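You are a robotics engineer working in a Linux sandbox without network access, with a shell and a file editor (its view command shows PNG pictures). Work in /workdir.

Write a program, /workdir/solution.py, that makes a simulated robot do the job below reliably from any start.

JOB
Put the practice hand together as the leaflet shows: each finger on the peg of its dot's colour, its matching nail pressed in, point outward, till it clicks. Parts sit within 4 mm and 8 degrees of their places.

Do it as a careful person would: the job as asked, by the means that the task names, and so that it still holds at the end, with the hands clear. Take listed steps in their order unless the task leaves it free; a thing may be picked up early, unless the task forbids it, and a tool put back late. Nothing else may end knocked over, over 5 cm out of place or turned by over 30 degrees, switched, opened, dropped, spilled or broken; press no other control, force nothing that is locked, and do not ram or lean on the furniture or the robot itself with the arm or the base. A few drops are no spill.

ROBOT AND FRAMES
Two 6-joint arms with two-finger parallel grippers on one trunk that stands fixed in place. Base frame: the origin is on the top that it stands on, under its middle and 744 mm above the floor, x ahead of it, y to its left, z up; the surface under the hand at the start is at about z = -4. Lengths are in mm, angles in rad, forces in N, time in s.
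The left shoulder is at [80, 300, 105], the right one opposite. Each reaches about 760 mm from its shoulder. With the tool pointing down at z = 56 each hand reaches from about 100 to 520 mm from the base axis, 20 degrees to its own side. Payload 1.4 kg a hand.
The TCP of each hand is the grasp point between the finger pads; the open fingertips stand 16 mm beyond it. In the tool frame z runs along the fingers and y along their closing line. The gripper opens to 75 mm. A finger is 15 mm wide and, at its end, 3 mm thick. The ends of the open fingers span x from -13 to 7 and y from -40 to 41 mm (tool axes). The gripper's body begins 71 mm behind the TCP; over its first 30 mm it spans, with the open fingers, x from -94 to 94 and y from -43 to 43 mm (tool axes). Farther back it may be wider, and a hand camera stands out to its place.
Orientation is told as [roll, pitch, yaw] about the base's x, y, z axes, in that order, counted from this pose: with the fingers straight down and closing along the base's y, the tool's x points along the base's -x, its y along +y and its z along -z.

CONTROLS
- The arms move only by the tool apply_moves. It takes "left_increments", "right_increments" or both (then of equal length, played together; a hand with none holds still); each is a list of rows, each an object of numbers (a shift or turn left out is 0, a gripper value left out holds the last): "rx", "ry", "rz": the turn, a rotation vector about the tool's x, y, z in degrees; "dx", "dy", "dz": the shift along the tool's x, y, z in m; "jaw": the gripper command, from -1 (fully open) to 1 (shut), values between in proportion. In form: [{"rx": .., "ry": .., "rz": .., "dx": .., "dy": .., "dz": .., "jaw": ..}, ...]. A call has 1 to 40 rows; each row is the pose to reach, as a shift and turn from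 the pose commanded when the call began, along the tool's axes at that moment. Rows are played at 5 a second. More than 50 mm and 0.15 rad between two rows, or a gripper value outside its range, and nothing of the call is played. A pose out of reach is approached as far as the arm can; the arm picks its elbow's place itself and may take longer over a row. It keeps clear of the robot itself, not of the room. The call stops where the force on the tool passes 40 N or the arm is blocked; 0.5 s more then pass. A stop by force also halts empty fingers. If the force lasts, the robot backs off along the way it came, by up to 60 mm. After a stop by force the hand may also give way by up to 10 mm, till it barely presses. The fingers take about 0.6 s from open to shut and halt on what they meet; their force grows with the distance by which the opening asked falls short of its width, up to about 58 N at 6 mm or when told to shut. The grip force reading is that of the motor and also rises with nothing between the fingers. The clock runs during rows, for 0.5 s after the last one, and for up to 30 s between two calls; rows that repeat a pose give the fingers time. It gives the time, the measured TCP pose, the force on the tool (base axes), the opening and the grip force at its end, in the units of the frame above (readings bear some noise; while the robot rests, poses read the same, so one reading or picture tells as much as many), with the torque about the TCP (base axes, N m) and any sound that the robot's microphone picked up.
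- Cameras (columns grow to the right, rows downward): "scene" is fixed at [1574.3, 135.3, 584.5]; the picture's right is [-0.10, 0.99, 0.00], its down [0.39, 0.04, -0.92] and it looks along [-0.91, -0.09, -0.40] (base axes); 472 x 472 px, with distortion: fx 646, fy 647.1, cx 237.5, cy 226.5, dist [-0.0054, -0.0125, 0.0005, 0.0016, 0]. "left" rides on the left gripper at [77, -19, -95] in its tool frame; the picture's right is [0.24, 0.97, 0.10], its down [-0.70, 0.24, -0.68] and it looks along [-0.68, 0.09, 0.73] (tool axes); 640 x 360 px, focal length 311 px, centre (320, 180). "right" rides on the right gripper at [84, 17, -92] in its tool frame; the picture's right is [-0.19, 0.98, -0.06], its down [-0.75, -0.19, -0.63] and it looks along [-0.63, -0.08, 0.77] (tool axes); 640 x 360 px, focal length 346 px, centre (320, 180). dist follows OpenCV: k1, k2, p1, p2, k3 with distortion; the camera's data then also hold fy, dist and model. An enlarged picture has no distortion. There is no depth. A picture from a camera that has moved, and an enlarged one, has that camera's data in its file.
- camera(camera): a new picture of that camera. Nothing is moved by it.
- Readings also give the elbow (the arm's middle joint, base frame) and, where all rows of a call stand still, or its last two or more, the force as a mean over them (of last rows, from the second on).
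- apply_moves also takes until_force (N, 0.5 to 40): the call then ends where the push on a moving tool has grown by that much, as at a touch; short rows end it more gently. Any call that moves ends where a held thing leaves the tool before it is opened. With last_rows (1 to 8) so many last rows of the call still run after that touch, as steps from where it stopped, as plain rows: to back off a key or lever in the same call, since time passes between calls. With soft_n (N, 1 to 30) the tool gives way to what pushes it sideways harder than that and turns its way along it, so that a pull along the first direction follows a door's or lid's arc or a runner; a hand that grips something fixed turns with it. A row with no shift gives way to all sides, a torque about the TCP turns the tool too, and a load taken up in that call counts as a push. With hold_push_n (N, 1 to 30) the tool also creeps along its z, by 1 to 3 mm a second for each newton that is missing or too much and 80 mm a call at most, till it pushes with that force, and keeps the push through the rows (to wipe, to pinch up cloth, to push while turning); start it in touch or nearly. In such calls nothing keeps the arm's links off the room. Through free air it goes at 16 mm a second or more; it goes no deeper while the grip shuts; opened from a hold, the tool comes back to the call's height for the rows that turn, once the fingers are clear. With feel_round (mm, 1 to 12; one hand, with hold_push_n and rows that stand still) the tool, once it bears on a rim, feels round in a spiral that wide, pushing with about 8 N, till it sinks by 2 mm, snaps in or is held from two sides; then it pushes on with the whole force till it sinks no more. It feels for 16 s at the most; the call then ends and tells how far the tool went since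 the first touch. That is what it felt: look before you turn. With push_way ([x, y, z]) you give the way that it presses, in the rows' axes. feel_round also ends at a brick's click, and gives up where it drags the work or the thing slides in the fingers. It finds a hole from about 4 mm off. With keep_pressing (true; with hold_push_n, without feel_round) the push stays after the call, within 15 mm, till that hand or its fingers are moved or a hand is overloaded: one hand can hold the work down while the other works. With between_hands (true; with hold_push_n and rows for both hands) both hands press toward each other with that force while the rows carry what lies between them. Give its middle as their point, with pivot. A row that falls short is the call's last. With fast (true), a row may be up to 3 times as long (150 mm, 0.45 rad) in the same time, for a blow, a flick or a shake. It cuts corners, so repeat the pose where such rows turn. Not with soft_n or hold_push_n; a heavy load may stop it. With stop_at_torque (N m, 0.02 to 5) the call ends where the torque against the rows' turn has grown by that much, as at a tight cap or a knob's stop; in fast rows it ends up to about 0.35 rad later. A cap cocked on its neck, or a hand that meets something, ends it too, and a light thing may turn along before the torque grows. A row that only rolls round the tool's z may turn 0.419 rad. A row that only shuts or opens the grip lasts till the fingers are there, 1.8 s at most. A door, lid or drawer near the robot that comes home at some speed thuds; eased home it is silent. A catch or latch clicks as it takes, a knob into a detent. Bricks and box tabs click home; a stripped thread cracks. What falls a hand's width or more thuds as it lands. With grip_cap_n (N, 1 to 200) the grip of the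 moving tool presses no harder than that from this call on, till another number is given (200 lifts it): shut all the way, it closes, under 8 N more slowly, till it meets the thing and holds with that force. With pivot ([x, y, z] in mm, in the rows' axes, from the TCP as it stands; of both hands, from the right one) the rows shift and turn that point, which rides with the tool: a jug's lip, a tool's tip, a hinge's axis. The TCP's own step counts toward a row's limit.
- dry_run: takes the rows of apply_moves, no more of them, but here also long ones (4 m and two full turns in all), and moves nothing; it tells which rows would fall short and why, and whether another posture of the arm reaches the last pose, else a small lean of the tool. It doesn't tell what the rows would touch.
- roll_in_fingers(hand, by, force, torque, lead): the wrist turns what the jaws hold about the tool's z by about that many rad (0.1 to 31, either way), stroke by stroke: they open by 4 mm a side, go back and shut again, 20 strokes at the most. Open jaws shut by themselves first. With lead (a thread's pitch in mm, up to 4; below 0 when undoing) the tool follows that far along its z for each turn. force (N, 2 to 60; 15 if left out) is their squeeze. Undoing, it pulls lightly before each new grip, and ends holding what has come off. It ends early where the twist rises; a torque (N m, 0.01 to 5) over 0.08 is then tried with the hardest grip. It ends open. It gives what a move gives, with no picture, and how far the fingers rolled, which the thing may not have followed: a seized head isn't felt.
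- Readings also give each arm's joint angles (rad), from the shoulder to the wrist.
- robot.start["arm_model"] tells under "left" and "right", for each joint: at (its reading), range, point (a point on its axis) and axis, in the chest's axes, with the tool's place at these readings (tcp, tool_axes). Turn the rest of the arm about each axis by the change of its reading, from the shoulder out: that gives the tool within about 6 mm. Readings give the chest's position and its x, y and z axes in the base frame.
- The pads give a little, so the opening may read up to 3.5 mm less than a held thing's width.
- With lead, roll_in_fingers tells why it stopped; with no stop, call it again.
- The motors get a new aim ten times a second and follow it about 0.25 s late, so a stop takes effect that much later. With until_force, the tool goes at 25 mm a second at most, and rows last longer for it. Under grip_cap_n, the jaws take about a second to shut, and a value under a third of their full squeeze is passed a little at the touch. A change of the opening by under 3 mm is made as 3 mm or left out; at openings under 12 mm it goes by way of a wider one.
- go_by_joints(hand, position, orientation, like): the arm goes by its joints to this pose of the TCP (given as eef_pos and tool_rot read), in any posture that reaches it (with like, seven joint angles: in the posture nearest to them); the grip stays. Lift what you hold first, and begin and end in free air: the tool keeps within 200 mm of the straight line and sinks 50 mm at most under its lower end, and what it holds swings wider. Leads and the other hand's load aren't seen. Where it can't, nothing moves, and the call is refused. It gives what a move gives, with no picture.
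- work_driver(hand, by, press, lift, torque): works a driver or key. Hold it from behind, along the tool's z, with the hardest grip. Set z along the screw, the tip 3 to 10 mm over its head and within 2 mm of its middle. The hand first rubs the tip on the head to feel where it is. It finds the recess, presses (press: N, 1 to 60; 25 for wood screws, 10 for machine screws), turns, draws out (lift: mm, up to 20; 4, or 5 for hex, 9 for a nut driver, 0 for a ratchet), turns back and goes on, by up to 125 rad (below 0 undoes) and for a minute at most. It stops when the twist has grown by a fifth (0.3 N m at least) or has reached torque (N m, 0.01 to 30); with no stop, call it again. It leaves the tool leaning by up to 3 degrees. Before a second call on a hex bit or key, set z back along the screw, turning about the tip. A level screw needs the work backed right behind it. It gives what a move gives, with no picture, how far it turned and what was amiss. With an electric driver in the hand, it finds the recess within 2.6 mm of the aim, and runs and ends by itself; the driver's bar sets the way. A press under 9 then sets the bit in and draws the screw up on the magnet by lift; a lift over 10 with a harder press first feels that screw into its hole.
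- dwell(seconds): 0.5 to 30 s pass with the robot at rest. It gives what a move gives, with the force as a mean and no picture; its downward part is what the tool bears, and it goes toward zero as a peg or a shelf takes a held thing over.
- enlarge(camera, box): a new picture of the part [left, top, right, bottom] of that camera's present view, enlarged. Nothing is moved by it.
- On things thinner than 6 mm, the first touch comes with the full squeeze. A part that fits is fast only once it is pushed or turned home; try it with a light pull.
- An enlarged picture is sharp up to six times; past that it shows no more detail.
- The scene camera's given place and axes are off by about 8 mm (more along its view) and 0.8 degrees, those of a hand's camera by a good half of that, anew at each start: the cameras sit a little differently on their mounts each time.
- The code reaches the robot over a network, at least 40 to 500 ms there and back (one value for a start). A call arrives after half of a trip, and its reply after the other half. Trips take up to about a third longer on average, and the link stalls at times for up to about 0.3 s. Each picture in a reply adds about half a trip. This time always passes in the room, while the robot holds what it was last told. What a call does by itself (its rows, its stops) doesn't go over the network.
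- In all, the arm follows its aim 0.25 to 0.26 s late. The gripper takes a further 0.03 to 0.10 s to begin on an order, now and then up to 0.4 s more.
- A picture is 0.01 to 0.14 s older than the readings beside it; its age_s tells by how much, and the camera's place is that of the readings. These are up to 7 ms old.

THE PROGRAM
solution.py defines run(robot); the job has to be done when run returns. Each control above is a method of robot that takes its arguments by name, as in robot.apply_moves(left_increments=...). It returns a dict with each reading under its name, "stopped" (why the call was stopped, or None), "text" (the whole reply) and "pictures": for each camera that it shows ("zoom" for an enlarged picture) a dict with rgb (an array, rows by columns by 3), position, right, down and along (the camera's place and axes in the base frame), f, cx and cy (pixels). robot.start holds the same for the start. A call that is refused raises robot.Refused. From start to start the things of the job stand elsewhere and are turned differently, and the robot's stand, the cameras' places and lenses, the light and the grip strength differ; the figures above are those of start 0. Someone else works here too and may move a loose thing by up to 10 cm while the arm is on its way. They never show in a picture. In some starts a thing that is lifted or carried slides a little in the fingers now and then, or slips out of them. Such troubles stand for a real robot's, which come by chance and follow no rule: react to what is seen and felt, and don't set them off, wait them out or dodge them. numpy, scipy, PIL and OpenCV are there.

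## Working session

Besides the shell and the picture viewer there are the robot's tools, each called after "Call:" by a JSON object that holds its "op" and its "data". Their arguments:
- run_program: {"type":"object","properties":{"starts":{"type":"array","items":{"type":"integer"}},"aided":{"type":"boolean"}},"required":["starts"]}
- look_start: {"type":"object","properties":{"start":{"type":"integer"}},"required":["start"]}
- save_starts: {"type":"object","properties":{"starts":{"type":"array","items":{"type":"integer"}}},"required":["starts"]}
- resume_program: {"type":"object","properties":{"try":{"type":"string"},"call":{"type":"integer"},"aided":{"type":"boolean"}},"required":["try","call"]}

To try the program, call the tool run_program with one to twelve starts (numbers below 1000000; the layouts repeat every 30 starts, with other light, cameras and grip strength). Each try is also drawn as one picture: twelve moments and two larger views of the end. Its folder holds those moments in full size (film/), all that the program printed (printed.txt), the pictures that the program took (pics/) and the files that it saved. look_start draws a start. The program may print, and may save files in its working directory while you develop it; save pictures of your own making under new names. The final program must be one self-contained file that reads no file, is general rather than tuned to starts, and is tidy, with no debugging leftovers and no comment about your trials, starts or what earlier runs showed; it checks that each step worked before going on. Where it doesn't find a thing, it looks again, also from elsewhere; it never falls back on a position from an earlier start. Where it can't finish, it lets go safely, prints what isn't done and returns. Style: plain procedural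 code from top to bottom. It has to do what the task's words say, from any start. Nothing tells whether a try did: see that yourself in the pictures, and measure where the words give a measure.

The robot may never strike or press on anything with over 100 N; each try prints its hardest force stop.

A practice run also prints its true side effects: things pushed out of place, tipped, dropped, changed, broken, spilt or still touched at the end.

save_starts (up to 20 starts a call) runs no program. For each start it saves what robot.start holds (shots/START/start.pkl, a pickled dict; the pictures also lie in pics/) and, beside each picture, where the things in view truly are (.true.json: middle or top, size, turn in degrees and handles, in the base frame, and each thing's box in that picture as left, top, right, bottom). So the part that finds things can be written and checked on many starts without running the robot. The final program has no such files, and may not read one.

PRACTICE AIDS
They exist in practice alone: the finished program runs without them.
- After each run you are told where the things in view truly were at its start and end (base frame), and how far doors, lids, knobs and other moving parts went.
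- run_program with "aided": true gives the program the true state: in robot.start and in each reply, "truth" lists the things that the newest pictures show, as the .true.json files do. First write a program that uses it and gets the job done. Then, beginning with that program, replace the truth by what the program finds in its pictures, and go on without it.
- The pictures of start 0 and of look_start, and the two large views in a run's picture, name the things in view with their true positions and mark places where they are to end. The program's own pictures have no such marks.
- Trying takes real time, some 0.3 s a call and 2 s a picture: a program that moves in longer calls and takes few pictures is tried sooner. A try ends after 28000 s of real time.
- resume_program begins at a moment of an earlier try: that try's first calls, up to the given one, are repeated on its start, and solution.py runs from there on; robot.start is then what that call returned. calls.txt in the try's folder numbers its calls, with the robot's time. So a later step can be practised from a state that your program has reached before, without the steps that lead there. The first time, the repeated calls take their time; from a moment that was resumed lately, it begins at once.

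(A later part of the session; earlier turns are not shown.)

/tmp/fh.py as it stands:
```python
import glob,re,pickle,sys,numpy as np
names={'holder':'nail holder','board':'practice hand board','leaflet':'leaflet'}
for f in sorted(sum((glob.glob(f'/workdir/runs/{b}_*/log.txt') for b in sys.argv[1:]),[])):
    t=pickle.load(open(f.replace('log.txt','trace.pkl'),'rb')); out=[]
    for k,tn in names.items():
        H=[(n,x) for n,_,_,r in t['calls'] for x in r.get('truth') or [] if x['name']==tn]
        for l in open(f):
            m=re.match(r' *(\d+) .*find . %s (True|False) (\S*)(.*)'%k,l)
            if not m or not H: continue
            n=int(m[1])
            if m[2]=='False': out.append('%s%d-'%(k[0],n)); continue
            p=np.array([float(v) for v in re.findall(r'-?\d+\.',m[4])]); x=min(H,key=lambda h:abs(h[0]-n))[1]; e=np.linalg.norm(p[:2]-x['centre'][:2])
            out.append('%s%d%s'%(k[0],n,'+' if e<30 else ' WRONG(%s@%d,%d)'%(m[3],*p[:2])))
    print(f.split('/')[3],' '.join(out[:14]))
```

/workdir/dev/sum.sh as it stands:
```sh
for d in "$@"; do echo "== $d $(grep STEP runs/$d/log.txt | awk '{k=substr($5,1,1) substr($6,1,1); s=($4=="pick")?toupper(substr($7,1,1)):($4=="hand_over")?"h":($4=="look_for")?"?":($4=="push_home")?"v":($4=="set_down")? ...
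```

Call:
{"op": "run_program", "data": {"starts": [153,180,162,5,177,156,157,159,161,163,165,167], "aided": true}}

```text
start 153: the program ran to its end; ended at 205 s after 175 calls; force stops 1, the hardest at 40 N; side effects: none; picture: runs/028_start153/film.png
truly, at the start (base frame, mm): practice hand board middle [375.0, -111.0, 22.0], turned -13.0 degrees; practice thumb middle [552.0, -222.0, 7.0], turned 123.0 degrees; practice index finger middle [518.0, 117.0, 7.0], turned 27.0 degrees; practice middle finger middle [510.0, 3.0, 7.0], turned 73.0 degrees; practice ring finger middle [587.0, -119.0, 7.0], turned 57.0 degrees; practice little finger middle [677.0, -226.0, 7.0], turned -176.0 degrees; red false nail middle [183.0, -77.0, 14.0], turned -168.0 degrees; yellow false nail middle [197.0, -144.0, 14.0], turned -168.0 degrees; teal false nail middle [169.0, -9.0, 14.0], turned -168.0 degrees; blue false nail middle [146.0, -120.0, 14.0], turned -168.0 degrees; purple false nail middle [132.0, -52.0, 14.0], turned -168.0 degrees; leaflet middle [424.0, -371.0, 121.0], turned 173.0 degrees; nail holder middle [162.0, -86.0, 6.0], turned -168.0 degrees
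truly, at the end (base frame, mm): practice hand board middle [375.0, -111.0, 22.0], turned -13.0 degrees; practice thumb middle [552.0, -222.0, 7.0], turned 123.0 degrees; practice index finger middle [518.0, 117.0, 7.0], turned 27.0 degrees; practice middle finger middle [510.0, 3.0, 7.0], turned 73.0 degrees; practice ring finger middle [587.0, -119.0, 7.0], turned 57.0 degrees; practice little finger middle [677.0, -226.0, 7.0], turned -176.0 degrees; red false nail middle [183.0, -77.0, 14.0], turned -168.0 degrees; yellow false nail middle [197.0, -144.0, 14.0], turned -168.0 degrees; teal false nail middle [169.0, -9.0, 14.0], turned -168.0 degrees; blue false nail middle [146.0, -120.0, 14.0], turned -168.0 degrees; purple false nail middle [132.0, -52.0, 14.0], turned -168.0 degrees
0 done 175 calls 238 s

start 180: the program ran to its end; ended at 1187 s after 845 calls; force stops 0; side effects: none; picture: runs/028_start180/film.png
truly, at the start (base frame, mm): practice hand board middle [409.0, 93.0, 21.0], turned 30.0 degrees; practice thumb middle [602.0, -81.0, 5.0], turned 118.0 degrees; practice index finger middle [396.0, -149.0, 5.0], turned 17.0 degrees; practice middle finger middle [763.0, -98.0, 5.0], turned 114.0 degrees; practice ring finger middle [588.0, -211.0, 5.0], turned -71.0 degrees; practice little finger middle [715.0, -202.0, 5.0], turned 18.0 degrees; red false nail middle [174.0, -19.0, 13.0], turned 173.0 degrees; yellow false nail middle [165.0, -87.0, 13.0], turned 173.0 degrees; teal false nail middle [182.0, 48.0, 13.0], turned 173.0 degrees; blue false nail middle [126.0, -48.0, 13.0], turned 173.0 degrees; purple false nail middle [134.0, 20.0, 13.0], turned 173.0 degrees; leaflet middle [444.0, -374.0, 123.0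], turned 175.0 degrees; nail holder middle [151.0, -21.0, 4.0], turned 173.0 degrees
truly, at the end (base frame, mm): practice hand board middle [409.0, 93.0, 21.0], turned 30.0 degrees; practice thumb middle [447.0, 142.0, 17.0], turned 85.0 degrees; practice index finger middle [451.0, 80.0, 17.0], turned 49.0 degrees; practice middle finger middle [431.0, 54.0, 17.0], turned 34.0 degrees; practice ring finger middle [401.0, 45.0, 17.0], turned 19.0 degrees; practice little finger middle [370.0, 48.0, 17.0], turned 6.0 degrees; red false nail middle [474.0, 139.0, 18.0], turned 82.0 degrees; yellow false nail middle [479.0, 57.0, 18.0], turned 50.0 degrees; teal false nail middle [454.0, 20.0, 18.0], turned 34.0 degrees; blue false nail middle [414.0, 8.0, 18.0], turned 19.0 degrees; purple false nail middle [373.0, 19.0, 18.0], turned 5.0 degrees; leaflet middle [444.0, -374.0, 123.0], turned 175.0 degrees
10 done 845 calls 1252 s

start 162: the program ran to its end; ended at 678 s after 662 calls; force stops 0; side effects: none; picture: runs/028_start162/film.png
truly, at the start (base frame, mm): practice hand board middle [254.0, -229.0, 25.0], turned -176.0 degrees; practice thumb middle [293.0, -66.0, 9.0], turned 92.0 degrees; practice index finger middle [237.0, 105.0, 9.0], turned 52.0 degrees; practice middle finger middle [459.0, 43.0, 9.0], turned 80.0 degrees; practice ring finger middle [413.0, -149.0, 9.0], turned -179.0 degrees; practice little finger middle [308.0, 4.0, 9.0], turned -113.0 degrees; red false nail middle [241.0, -453.0, 17.0], turned -94.0 degrees; yellow false nail middle [313.0, -458.0, 17.0], turned -94.0 degrees; teal false nail middle [169.0, -448.0, 17.0], turned -94.0 degrees; blue false nail middle [274.0, -502.0,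 17.0], turned -94.0 degrees; purple false nail middle [202.0, -497.0, 17.0], turned -94.0 degrees; nail holder middle [244.0, -477.0, 8.0], turned -94.0 degrees
truly, at the end (base frame, mm): practice hand board middle [253.0, -229.0, 25.0], turned -176.0 degrees; practice thumb middle [195.0, -258.0, 21.0], turned -125.0 degrees; practice index finger middle [219.0, -197.0, 21.0], turned -157.0 degrees; practice middle finger middle [248.0, -183.0, 21.0], turned -170.0 degrees; practice ring finger middle [282.0, -187.0, 21.0], turned 175.0 degrees; practice little finger middle [311.0, -205.0, 21.0], turned 159.0 degrees; red false nail middle [171.0, -241.0, 23.0], turned -125.0 degrees; yellow false nail middle [204.0, -162.0, 23.0], turned -157.0 degrees; teal false nail middle [240.0, -139.0, 23.0], turned -169.0 degrees; blue false nail middle [285.0, -147.0, 23.0], turned 175.0 degrees; purple false nail middle [322.0, -176.0, 23.0], turned 159.0 degrees; leaflet middle [578.0, -234.0, 139.0], turned -91.0 degrees; nail holder middle [242.0, -477.0, 8.0], turned -95.0 degrees
10 done 662 calls 867 s

start 5: the program ran to its end; ended at 754 s after 635 calls; force stops 0; side effects: none; picture: runs/028_start5/film.png
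truly, at the start (base frame, mm): practice hand board middle [382.0, -114.0, 17.0], turned -106.0 degrees; practice thumb middle [170.0, -80.0, 1.0], turned 39.0 degrees; practice index finger middle [328.0, 141.0, 1.0], turned -97.0 degrees; practice middle finger middle [502.0, 126.0, 1.0], turned -78.0 degrees; practice ring finger middle [230.0, 15.0, 1.0], turned 23.0 degrees; practice little finger middle [349.0, 206.0, 1.0], turned 17.0 degrees; red false nail middle [382.0, -288.0, 8.0], turned -121.0 degrees; yellow false nail middle [443.0, -325.0, 8.0], turned -121.0 degrees; teal false nail middle [321.0, -250.0, 8.0], turned -121.0 degrees; blue false nail middle [389.0, -346.0, 8.0], turned -121.0 degrees; nail holder middle [374.0, -310.0, 0.0], turned -121.0 degrees; leaflet middle [623.0, -174.0, 117.0], turned -96.0 degrees
truly, at the end (base frame, mm): practice hand board middle [382.0, -114.0, 17.0], turned -106.0 degrees; practice thumb middle [389.0, -178.0, 13.0], turned -53.0 degrees; practice index finger middle [341.0, -135.0, 13.0], turned -86.0 degrees; practice middle finger middle [338.0, -102.0, 13.0], turned -101.0 degrees; practice ring finger middle [353.0, -73.0, 13.0], turned -116.0 degrees; practice little finger middle [379.0, -53.0, 13.0], turned -129.0 degrees; red false nail middle [366.0, -195.0, 14.0], turned -53.0 degrees; yellow false nail middle [303.0, -138.0, 14.0], turned -86.0 degrees; teal false nail middle [295.0, -93.0, 14.0], turned -102.0 degrees; blue false nail middle [317.0, -56.0, 14.0], turned -115.0 degrees; purple false nail middle [355.0, -33.0, 14.0], turned -129.0 degrees; nail holder middle [372.0, -310.0, 0.0], turned -121.0 degrees; leaflet middle [623.0, -174.0, 117.0], turned -96.0 degrees
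10 done 635 calls 894 s

start 177: the program ran to its end; ended at 697 s after 680 calls; force stops 0; side effects: none; picture: runs/028_start177/film.png
truly, at the start (base frame, mm): practice hand board middle [384.0, -129.0, 19.0], turned 180.0 degrees; practice thumb middle [402.0, 69.0, 3.0], turned -4.0 degrees; practice index finger middle [602.0, -96.0, 3.0], turned 152.0 degrees; practice middle finger middle [684.0, -50.0, 3.0], turned 52.0 degrees; practice ring finger middle [649.0, -197.0, 3.0], turned -100.0 degrees; practice little finger middle [536.0, 180.0, 3.0], turned 28.0 degrees; red false nail middle [227.0, 28.0, 11.0], turned 171.0 degrees; yellow false nail middle [216.0, -41.0, 11.0], turned 171.0 degrees; teal false nail middle [238.0, 97.0, 11.0], turned 171.0 degrees; blue false nail middle [177.0, 1.0, 11.0], turned 171.0 degrees; purple false nail middle [188.0, 70.0, 11.0], turned 171.0 degrees; leaflet middle [362.0, -384.0, 123.0], turned 174.0 degrees; nail holder middle [204.0, 27.0, 2.0], turned 171.0 degrees
truly, at the end (base frame, mm): practice hand board middle [384.0, -129.0, 19.0], turned 180.0 degrees; practice thumb middle [325.0, -153.0, 15.0], turned -125.0 degrees; practice index finger middle [353.0, -96.0, 15.0], turned -162.0 degrees; practice middle finger middle [385.0, -84.0, 15.0], turned -178.0 degrees; practice ring finger middle [415.0, -90.0, 15.0], turned 170.0 degrees; practice little finger middle [442.0, -109.0, 15.0], turned 154.0 degrees; red false nail middle [302.0, -136.0, 17.0], turned -127.0 degrees; yellow false nail middle [342.0, -61.0, 17.0], turned -161.0 degrees; teal false nail middle [383.0, -41.0, 17.0], turned -177.0 degrees; blue false nail middle [422.0, -51.0, 17.0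], turned 170.0 degrees; purple false nail middle [455.0, -82.0, 17.0], turned 156.0 degrees; leaflet middle [362.0, -384.0, 123.0], turned 174.0 degrees
10 done 680 calls 852 s

start 156: the program ran to its end; ended at 618 s after 647 calls; force stops 0; side effects: none; picture: runs/028_start156/film.png
truly, at the start (base frame, mm): practice hand board middle [387.0, 2.0, 21.0], turned -97.0 degrees; practice thumb middle [441.0, 357.0, 6.0], turned 9.0 degrees; practice index finger middle [328.0, 248.0, 6.0], turned 148.0 degrees; practice middle finger middle [445.0, 187.0, 6.0], turned 65.0 degrees; practice ring finger middle [368.0, 343.0, 6.0], turned 160.0 degrees; practice little finger middle [255.0, 247.0, 6.0], turned 138.0 degrees; nail holder middle [263.0, -209.0, 6.0], turned -87.0 degrees; leaflet middle [636.0, -15.0, 140.0], turned -96.0 degrees
truly, at the end (base frame, mm): practice hand board middle [386.0, 2.0, 21.0], turned -97.0 degrees; practice thumb middle [403.0, -55.0, 18.0], turned -46.0 degrees; practice index finger middle [352.0, -24.0, 18.0], turned -77.0 degrees; practice middle finger middle [344.0, 7.0, 18.0], turned -93.0 degrees; practice ring finger middle [353.0, 35.0, 18.0], turned -105.0 degrees; practice little finger middle [374.0, 59.0, 18.0], turned -123.0 degrees; red false nail middle [383.0, -74.0, 19.0], turned -45.0 degrees; yellow false nail middle [318.0, -31.0, 19.0], turned -78.0 degrees; teal false nail middle [303.0, 9.0, 19.0], turned -93.0 degrees; blue false nail middle [317.0, 45.0, 19.0], turned -106.0 degrees; purple false nail middle [350.0, 74.0, 19.0], turned -123.0 degrees; nail holder middle [260.0, -210.0, 6.0], turned -87.0 degrees
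10 done 647 calls 804 s

start 157: the program ran to its end; ended at 1036 s after 744 calls; force stops 0; side effects: none; picture: runs/028_start157/film.png
truly, at the start (base frame, mm): practice hand board middle [311.0, 23.0, 19.0], turned 85.0 degrees; practice thumb middle [255.0, 230.0, 2.0], turned -135.0 degrees; practice index finger middle [476.0, 243.0, 2.0], turned 61.0 degrees; practice middle finger middle [316.0, 364.0, 2.0], turned 128.0 degrees; practice ring finger middle [357.0, 240.0, 2.0], turned 19.0 degrees; practice little finger middle [455.0, 154.0, 2.0], turned 65.0 degrees; red false nail middle [356.0, -184.0, 10.0], turned -117.0 degrees; yellow false nail middle [424.0, -219.0, 10.0], turned -117.0 degrees; teal false nail middle [289.0, -150.0, 10.0], turned -117.0 degrees; blue false nail middle [368.0, -245.0, 10.0], turned -117.0 degrees; purple false nail middle [300.0, -211.0, 10.0], turned -117.0 degrees; nail holder middle [350.0, -209.0, 1.0], turned -117.0 degrees; leaflet middle [619.0, 14.0, 123.0], turned -97.0 degrees
truly, at the end (base frame, mm): practice hand board middle [311.0, 23.0, 19.0], turned 85.0 degrees; practice thumb middle [292.0, 87.0, 15.0], turned 136.0 degrees; practice index finger middle [349.0, 53.0, 15.0], turned 103.0 degrees; practice middle finger middle [360.0, 18.0, 15.0], turned 88.0 degrees; practice ring finger middle [349.0, -15.0, 15.0], turned 74.0 degrees; practice little finger middle [327.0, -41.0, 15.0], turned 60.0 degrees; red false nail middle [313.0, 109.0, 16.0], turned 136.0 degrees; yellow false nail middle [389.0, 62.0, 16.0], turned 103.0 degrees; teal false nail middle [407.0, 17.0, 16.0], turned 88.0 degrees; blue false nail middle [390.0, -26.0, 16.0], turned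 74.0 degrees; purple false nail middle [355.0, -58.0, 17.0], turned 59.0 degrees; nail holder middle [348.0, -208.0, 1.0], turned -117.0 degrees
10 done 744 calls 1173 s

start 159: the program ran to its end; ended at 744 s after 594 calls; force stops 0; side effects: none; picture: runs/028_start159/film.png
truly, at the start (base frame, mm): practice hand board middle [315.0, -22.0, 24.0], turned -5.0 degrees; practice thumb middle [68.0, 86.0, 7.0], turned 168.0 degrees; practice index finger middle [344.0, 202.0, 7.0], turned 157.0 degrees; practice middle finger middle [97.0, -10.0, 7.0], turned -27.0 degrees; practice ring finger middle [247.0, 265.0, 7.0], turned -150.0 degrees; practice little finger middle [427.0, 303.0, 7.0], turned -43.0 degrees; red false nail middle [310.0, -235.0, 16.0], turned -71.0 degrees; yellow false nail middle [382.0, -211.0, 16.0], turned -71.0 degrees; teal false nail middle [238.0, -260.0, 16.0], turned -71.0 degrees; blue false nail middle [362.0, -270.0, 16.0], turned -71.0 degrees; purple false nail middle [290.0, -294.0, 16.0], turned -71.0 degrees; nail holder middle [323.0, -257.0, 7.0], turned -71.0 degrees; leaflet middle [584.0, -56.0, 140.0], turned -92.0 degrees
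truly, at the end (base frame, mm): practice hand board middle [315.0, -22.0, 24.0], turned -5.0 degrees; practice thumb middle [380.0, -1.0, 20.0], turned 47.0 degrees; practice index finger middle [345.0, -60.0, 20.0], turned 14.0 degrees; practice middle finger middle [313.0, -71.0, 20.0], turned 1.0 degrees; practice ring finger middle [279.0, -61.0, 20.0], turned -13.0 degrees; practice little finger middle [251.0, -38.0, 20.0], turned -31.0 degrees; red false nail middle [403.0, -21.0, 22.0], turned 48.0 degrees; yellow false nail middle [355.0, -99.0, 22.0], turned 14.0 degrees; teal false nail middle [313.0, -118.0, 22.0], turned 0.0 degrees; blue false nail middle [270.0, -103.0, 22.0], turned -13.0 degrees; purple false nail middle [234.0, -66.0, 22.0], turned -30.0 degrees; nail holder middle [322.0, -259.0, 7.0], turned -71.0 degrees
10 done 594 calls 931 s

start 161: the program ran to its end; ended at 851 s after 771 calls; force stops 0; side effects: none; picture: runs/028_start161/film.png
truly, at the start (base frame, mm): practice hand board middle [418.0, 28.0, 20.0], turned -96.0 degrees; practice thumb middle [176.0, 0.0, 4.0], turned -81.0 degrees; practice index finger middle [316.0, 212.0, 4.0], turned 79.0 degrees; practice middle finger middle [502.0, 229.0, 4.0], turned 79.0 degrees; practice ring finger middle [282.0, 328.0, 4.0], turned 56.0 degrees; practice little finger middle [562.0, 397.0, 4.0], turned 130.0 degrees; red false nail middle [375.0, -192.0, 12.0], turned -66.0 degrees; yellow false nail middle [440.0, -162.0, 12.0], turned -66.0 degrees; teal false nail middle [310.0, -221.0, 12.0], turned -66.0 degrees; blue false nail middle [427.0, -219.0, 12.0], turned -66.0 degrees; purple false nail middle [362.0, -248.0, 12.0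], turned -66.0 degrees; nail holder middle [389.0, -211.0, 3.0], turned -66.0 degrees; leaflet middle [661.0, -27.0, 128.0], turned -95.0 degrees
truly, at the end (base frame, mm): practice hand board middle [418.0, 28.0, 20.0], turned -96.0 degrees; practice thumb middle [436.0, -34.0, 16.0], turned -42.0 degrees; practice index finger middle [381.0, 0.0, 16.0], turned -78.0 degrees; practice middle finger middle [372.0, 32.0, 16.0], turned -92.0 degrees; practice ring finger middle [382.0, 62.0, 16.0], turned -104.0 degrees; practice little finger middle [405.0, 88.0, 16.0], turned -120.0 degrees; red false nail middle [417.0, -56.0, 18.0], turned -45.0 degrees; yellow false nail middle [344.0, -8.0, 18.0], turned -78.0 degrees; teal false nail middle [328.0, 33.0, 18.0], turned -92.0 degrees; blue false nail middle [343.0, 72.0, 18.0], turned -106.0 degrees; purple false nail middle [378.0, 103.0, 18.0], turned -121.0 degrees; nail holder middle [386.0, -211.0, 3.0], turned -65.0 degrees
10 done 771 calls 1021 s

start 163: the program ran to its end; ended at 749 s after 584 calls; force stops 0; side effects: none; picture: runs/028_start163/film.png
truly, at the start (base frame, mm): practice hand board middle [397.0, -102.0, 20.0], turned -97.0 degrees; practice thumb middle [420.0, 98.0, 4.0], turned -105.0 degrees; practice index finger middle [424.0, 221.0, 4.0], turned 94.0 degrees; practice middle finger middle [140.0, 12.0, 4.0], turned 39.0 degrees; practice ring finger middle [330.0, 131.0, 4.0], turned -118.0 degrees; practice little finger middle [206.0, -59.0, 4.0], turned 83.0 degrees; red false nail middle [391.0, -292.0, 12.0], turned -77.0 degrees; yellow false nail middle [463.0, -275.0, 12.0], turned -77.0 degrees; teal false nail middle [319.0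, -309.0, 12.0], turned -77.0 degrees; blue false nail middle [438.0, -331.0, 12.0], turned -77.0 degrees; purple false nail middle [366.0, -348.0, 12.0], turned -77.0 degrees; nail holder middle [401.0, -315.0, 3.0], turned -77.0 degrees; leaflet middle [636.0, -52.0, 118.0], turned -89.0 degrees
truly, at the end (base frame, mm): practice hand board middle [397.0, -102.0, 20.0], turned -97.0 degrees; practice thumb middle [414.0, -166.0, 16.0], turned -45.0 degrees; practice index finger middle [358.0, -130.0, 16.0], turned -78.0 degrees; practice middle finger middle [349.0, -97.0, 16.0], turned -93.0 degrees; practice ring finger middle [360.0, -64.0, 16.0], turned -108.0 degrees; practice little finger middle [383.0, -39.0, 16.0], turned -120.0 degrees; red false nail middle [393.0, -188.0, 18.0], turned -45.0 degrees; yellow false nail middle [320.0, -139.0, 18.0], turned -78.0 degrees; teal false nail middle [303.0, -95.0, 18.0], turned -91.0 degrees; blue false nail middle [320.0, -52.0, 18.0], turned -107.0 degrees; purple false nail middle [355.0, -23.0, 18.0], turned -120.0 degrees; nail holder middle [401.0, -317.0, 3.0], turned -77.0 degrees
10 done 584 calls 925 s

start 165: the program ran to its end; ended at 777 s after 610 calls; force stops 0; side effects: none; picture: runs/028_start165/film.png
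truly, at the start (base frame, mm): practice hand board middle [311.0, -1.0, 19.0], turned -110.0 degrees; practice thumb middle [123.0, 172.0, 4.0], turned 34.0 degrees; practice index finger middle [453.0, 150.0, 4.0], turned 168.0 degrees; practice middle finger middle [365.0, 389.0, 4.0], turned 49.0 degrees; practice ring finger middle [514.0, 87.0, 4.0], turned 174.0 degrees; practice little finger middle [421.0, 278.0, 4.0], turned 90.0 degrees; red false nail middle [338.0, -182.0, 11.0], turned -75.0 degrees; yellow false nail middle [403.0, -165.0, 11.0], turned -75.0 degrees; teal false nail middle [273.0, -199.0, 11.0], turned -75.0 degrees; blue false nail middle [382.0, -215.0, 11.0], turned -75.0 degrees; purple false nail middle [317.0, -233.0, 11.0], turned -75.0 degrees; nail holder middle [348.0, -202.0, 3.0], turned -75.0 degrees; leaflet middle [651.0, 44.0, 127.0], turned -91.0 degrees
truly, at the end (base frame, mm): practice hand board middle [311.0, -1.0, 19.0], turned -110.0 degrees; practice thumb middle [314.0, -61.0, 15.0], turned -58.0 degrees; practice index finger middle [271.0, -18.0, 15.0], turned -91.0 degrees; practice middle finger middle [270.0, 13.0, 15.0], turned -106.0 degrees; practice ring finger middle [286.0, 40.0, 15.0], turned -120.0 degrees; practice little finger middle [312.0, 57.0, 15.0], turned -135.0 degrees; red false nail middle [291.0, -75.0, 16.0], turned -59.0 degrees; yellow false nail middle [236.0, -17.0, 16.0], turned -91.0 degrees; teal false nail middle [230.0, 25.0, 16.0], turned -105.0 degrees; blue false nail middle [253.0, 59.0, 16.0], turned -120.0 degrees; purple false nail middle [291.0, 78.0, 16.0], turned -135.0 degrees; nail holder middle [346.0, -203.0, 3.0], turned -75.0 degrees
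10 done 610 calls 885 s

start 167: the program ran to its end; ended at 735 s after 560 calls; force stops 0; side effects: none; picture: runs/028_start167/film.png
truly, at the start (base frame, mm): practice hand board middle [338.0, -8.0, 23.0], turned -87.0 degrees; practice thumb middle [192.0, 369.0, 7.0], turned -56.0 degrees; practice index finger middle [276.0, 274.0, 7.0], turned -105.0 degrees; practice middle finger middle [263.0, 173.0, 7.0], turned -86.0 degrees; practice ring finger middle [456.0, 205.0, 7.0], turned 55.0 degrees; practice little finger middle [436.0, 305.0, 7.0], turned -150.0 degrees; yellow false nail middle [329.0, -205.0, 14.0], turned -95.0 degrees; nail holder middle [262.0, -221.0, 6.0], turned -95.0 degrees; leaflet middle [613.0, 24.0, 125.0], turned -87.0 degrees
truly, at the end (base frame, mm): practice hand board middle [338.0, -8.0, 23.0], turned -87.0 degrees; practice thumb middle [366.0, -65.0, 19.0], turned -34.0 degrees; practice index finger middle [308.0, -41.0, 19.0], turned -68.0 degrees; practice middle finger middle [293.0, -11.0, 19.0], turned -83.0 degrees; practice ring finger middle [298.0, 19.0, 19.0], turned -93.0 degrees; practice little finger middle [316.0, 48.0, 19.0], turned -112.0 degrees; nail holder middle [259.0, -223.0, 6.0], turned -95.0 degrees
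10 done 560 calls 850 s
```

```bash
cd /workdir; N=25 bash dev/sum.sh 028_start153; python3 /tmp/fh.py 028; ls; ls runs | tail -15
```

```text
== 028_start153  tf:LLLRLRLRLLRRLLR
 90 89.2 TEXT ['the right forearm leant on something, up to 20 N', 'stopped in row 9 (right hand): the arm was blocked; the comman
 90 89.2 PRINT the right arm stopped: stopped in row 9 (right hand): the arm was blocked; the commanded pose is now the measured o
 91 90.1 TEXT ['the right forearm leant on something, up to 9 N'] None
 92 94.0 TEXT ['the right forearm leant on something, up to 25 N'] None
 92 94.0 PRINT the right arm stopped: out of reach
 96 99.4 PRINT the right arm stopped: out of reach
 99 104.4 PRINT the right arm stopped: out of reach
 101 107.8 PRINT the right arm stopped: out of reach
 104 111.7 PRINT the right arm stopped: out of reach
 106 114.5 PRINT the right arm stopped: out of reach
 108 117.6 PRINT the right arm stopped: out of reach
 110 121.0 PRINT the right arm stopped: out of reach
 111 122.5 TEXT ['stopped (right hand): the force on the tool passed its limit at 40 N (the readings are from after the stop); the
 114 127.3 PRINT the right arm stopped: out of reach
 116 130.2 PRINT the right arm stopped: out of reach
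 119 134.9 PRINT the right arm stopped: out of reach
 121 137.2 PRINT the right arm stopped: out of reach
 124 140.9 PRINT the right arm stopped: out of reach
 127 144.1 PRINT the right arm stopped: out of reach
 130 147.5 PRINT the right arm stopped: out of reach
 133 151.7 PRINT the right arm stopped: out of reach
 136 155.2 PRINT the right arm stopped: out of reach
 139 159.0 PRINT the right arm stopped: out of reach
 143 163.7 PRINT the right arm stopped: out of reach
 146 167.5 PRINT the right arm stopped: out of reach
028_start153 h19+ h42+ b53+
028_start156 h42+ h53+ h76- h88- b19+ b88+ l19- l42- l76+
028_start157 h43+ b19+ b54+ b67+ l19+ l31+ l54+
028_start159 h42+ h53+ h99- h111+ h122- b19+ b30+ b111+ l19- l42- l65- l99+
028_start161 h42+ h53- h77+ b19+ b53+ b77+ l19- l42- l53- l65- l77+
028_start162 h53- h91- h127- h142- h154+ h167- h178- h191- b42+ b127- l42+ l66+ l102- l127-
028_start163 h42+ h77+ h90+ b42+ b54+ l19- l42- l54+
028_start165 h43+ h54+ h66- h90+ h126- h137- b19+ b101+ l19+ l31+ l54-
028_start167 h43+ h55+ b19+ b55+ l19+ l31+
028_start177 h19+ h30+ h42+ h66- b42+ b54+ l54- l89+
028_start180 h19+ h30- h42- b19+ b30+ b54+ l42+
028_start5 h30- h88+ b42+ b53+ l42+
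dev
pics
runs
shots
solution.py
start0
027_start30
027_start57
027_start90
028_start153
028_start156
028_start157
028_start159
028_start161
028_start162
028_start163
028_start165
028_start167
028_start177
028_start180
028_start5
```

```bash
cd /workdir; cat dev/core/90_run.py; cat dev/L.sh; cat dev/sum.sh
```

```text
# ---------------------------------------------------------------- the job

PATIENCE = 60  # for each part: a step uses one of it, a step that goes wrong four


def recover(robot):
    """After a step went wrong: note what has slipped out of the hands, and back them out."""
    for hand, arm in ARMS.items():
        name = held_by(hand)
        if name and arm['opening'] < EMPTY:
            put(name, None, at(*place_of(name)[:2, 3]), ON_TABLE)
            MISSING.setdefault(name, 0)
        if arm['halted'] or arm['way_out'] is not None:
            withdraw(robot, hand)
        take_command(robot, hand)


def attempt(robot, step, *arguments):
    """Take a step, and tell whether it worked."""
    try:
        recover(robot)
        step(robot, *arguments)
    except (RuntimeError, ValueError, robot.Refused) as setback:
        print(setback)
        return False
    return True


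def persist(robot, step):
    return any(attempt(robot, step) for _ in range(4))


def advance(robot, name):
    """Take the next step that brings a part nearer to its seat."""
    for hand in HANDS:
        if held_by(hand) in MISSING or held_by(hand) not in (None, name):
            return put_aside(robot, held_by(hand), hand)
    for needed in ('board', seat_of(name)[0], name):
        if needed in MISSING:
            return look_for(robot, needed)
    hand, (holds, detour) = THINGS[name]['parent'], seatings(name)
    if stands_in_seat(name):
        return push_home(robot, name, *holds[0])
    if hand not in HANDS:
        hold = best_pick(name)
        if hold is None and name.endswith('nail'):
            miss(name, 'no hand can take the %s')
        return pick(robot, name, *hold) if hold else draw_near(robot, name)
    if seating(name, hand, grip_on(name), surroundings(hand)) < detour + 0.7:
        return insert(robot, name, hand)
    return change_grip(robot, name, hand, holds)


def inspect(robot):
    """Look the finished hand over, and take back what does not show in its seat."""
    for name in PARTS:
        loosen(name, [.5, .5, 1.5, .02, .02, .02] if name.endswith('finger') else IN_JAWS)
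    middle = np.mean([seat_pose(name)[:3, 3] for name in PARTS], axis=0)
    unseen, BELIEF['unseen'][:] = set(PARTS), 1
    for distance in (230, 260, 300):
        if unseen:
            unseen -= set(look_around(robot, nearest_hand(middle), middle, distance, ['board'] + PARTS))
    DONE.difference_update(name for name in PARTS if name in unseen or not sits_home(name))


def assemble(robot):
    """Fit the parts in the leaflet's order, each till it is done or the patience with it ends."""
    patience = dict.fromkeys(PARTS, PATIENCE)
    while len(DONE) < len(PARTS):
        name = next(part for part in PARTS if part not in DONE)
        if patience[name] <= 0:
            return False
        patience[name] -= 1 if attempt(robot, advance, name) else 4
        DONE.difference_update([part for part in DONE if not stands_in_seat(part)])
    return True


def stand_back(robot):
    for hand in HANDS:
        if held_by(hand):
            put_aside(robot, held_by(hand), hand)
    for hand in HANDS:
        park(robot, hand)


def run(robot):
    begin_belief()
    read_arms(robot.start)
    if persist(robot, raise_arms) and persist(robot, survey):
        for _ in range(3):
            if not assemble(robot) or attempt(robot, inspect) and len(DONE) == len(PARTS):
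                break
    if not persist(robot, stand_back):
        print('Not done: the hands are not clear.')
    if len(DONE) < len(PARTS):
        print('Not done:', ', '.join(name for name in PARTS if name not in DONE))
    else:
        print('The practice hand is together.')
L () 
{ 
    awk -v a=$2 -v b=$3 '$1>=a && $1<=b' runs/$1/log.txt | sed -E 's/ +/ /g; s/\[ /[/g; s/-0\. /0 /g; s/ 0\. / 0 /g' | cut -d' ' -f2,4- | cut -c1-${4:-150}
}
S () 
{ 
    awk -v a=$2 -v b=$3 '$1>=a && $1<=b' runs/$1/log.txt | grep -E "STEP|PRINT|choose|press|True|lower 0.0|NOT .* nail" | sed -E "s/ +/ /g; s/ (lag|F|cam) \[.*//; s/array//; s/^ ?([0-9]+) [0-9.]+/\1/" | cut -c1-130
}
for d in "$@"; do echo "== $d $(grep STEP runs/$d/log.txt | awk '{k=substr($5,1,1) substr($6,1,1); s=($4=="pick")?toupper(substr($7,1,1)):($4=="hand_over")?"h":($4=="look_for")?"?":($4=="push_home")?"v":($4=="set_down")?"_":($4=="draw_near")?"d":($4=="insert")?"i":"I"; if(k!=p && $4!="look_for"){printf " %s:",k;p=k}; printf "%s",s}')"; grep -E "PRINT|TEXT|CRASH|NOT" runs/$d/log.txt | grep -v -E "heard: snap'|is together" | sed -E "s/ +/ /g; s, cam .*,," | cut -c1-${W:-130} | head -${N:-12}; done
```

```bash
cd /workdir; . dev/L.sh; L 028_start153 50 112 220; ls runs/028_start153
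```

```text
53 find r board True bob:88 (None, array([369., -106., 0., 0., 0., -13.]))
53 find r teal finger True tef:24 (None, array([472., 16., -0., -0., -0., 73.]))
53 find r blue finger True blf:17 (None, array([555., -99., 0., -0., -0., 57.]))
53 measure r yef:96 cam [0.3 -0.3 -0.2] [0.8 0.1 0 0 0 -0.1]
53 measure r puf:91 cam [0 -0.7 0.1] [-0.6 0.2 0 0 0 -0.1]
53 measure r ref:91 cam [-0.1 0.2 0.2] [0.2 0.2 0 0 0 -0.1]
56 measure l lel:98 cam [0 0 0.] 
65 measure l bob:99 cam [0.1 0.1 -1. ] [-0.5 0.6 0 0 0 0. ]
65 measure l yef:100 cam [0.2 0.3 0.3] [-0.7 -0.1 0 0 0 0 ]
67 measure l lel:97 cam [0 0 0.] 
79 measure r rir:80 cam [0. 0 0.] 
88 measure r bob:85 cam [0. 0.5 0.2] [0.4 0.4 0 0 0 0.1]
88 measure r hoh:99 cam [0.2 -0.1 -0.2] [-0.3 0.2 0 0. 0 0. ]
88 measure r blf:90 cam [0. 0 -0.] [0. 0 0. 0 0 -0.]
88 measure r puf:89 cam [0. 0 -0.] [-0.1 0 0 0 0 -0.1]
88 measure r ref:98 cam [0.1 0 -0.1] [-0.1 0 0 0 0 0 ]
90 TEXT ['the right forearm leant on something, up to 20 N', 'stopped in row 9 (right hand): the arm was blocked; the commanded pose is now the measured one'] stopped in row 9 (right hand): the arm was blocked; the comma
90 PRINT the right arm stopped: stopped in row 9 (right hand): the arm was blocked; the commanded pose is now the measured one
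91 TEXT ['the right forearm leant on something, up to 9 N'] None
92 TEXT ['the right forearm leant on something, up to 25 N'] None
92 PRINT the right arm stopped: out of reach
96 PRINT the right arm stopped: out of reach
99 PRINT the right arm stopped: out of reach
101 PRINT the right arm stopped: out of reach
104 PRINT the right arm stopped: out of reach
106 PRINT the right arm stopped: out of reach
108 PRINT the right arm stopped: out of reach
110 PRINT the right arm stopped: out of reach
111 TEXT ['stopped (right hand): the force on the tool passed its limit at 40 N (the readings are from after the stop); the commanded pose is now the measured one'] stopped (right hand): the force on the tool passed its 
calls.txt
film
film.png
log.txt
pics
printed.txt
solution.py
trace.pkl
```

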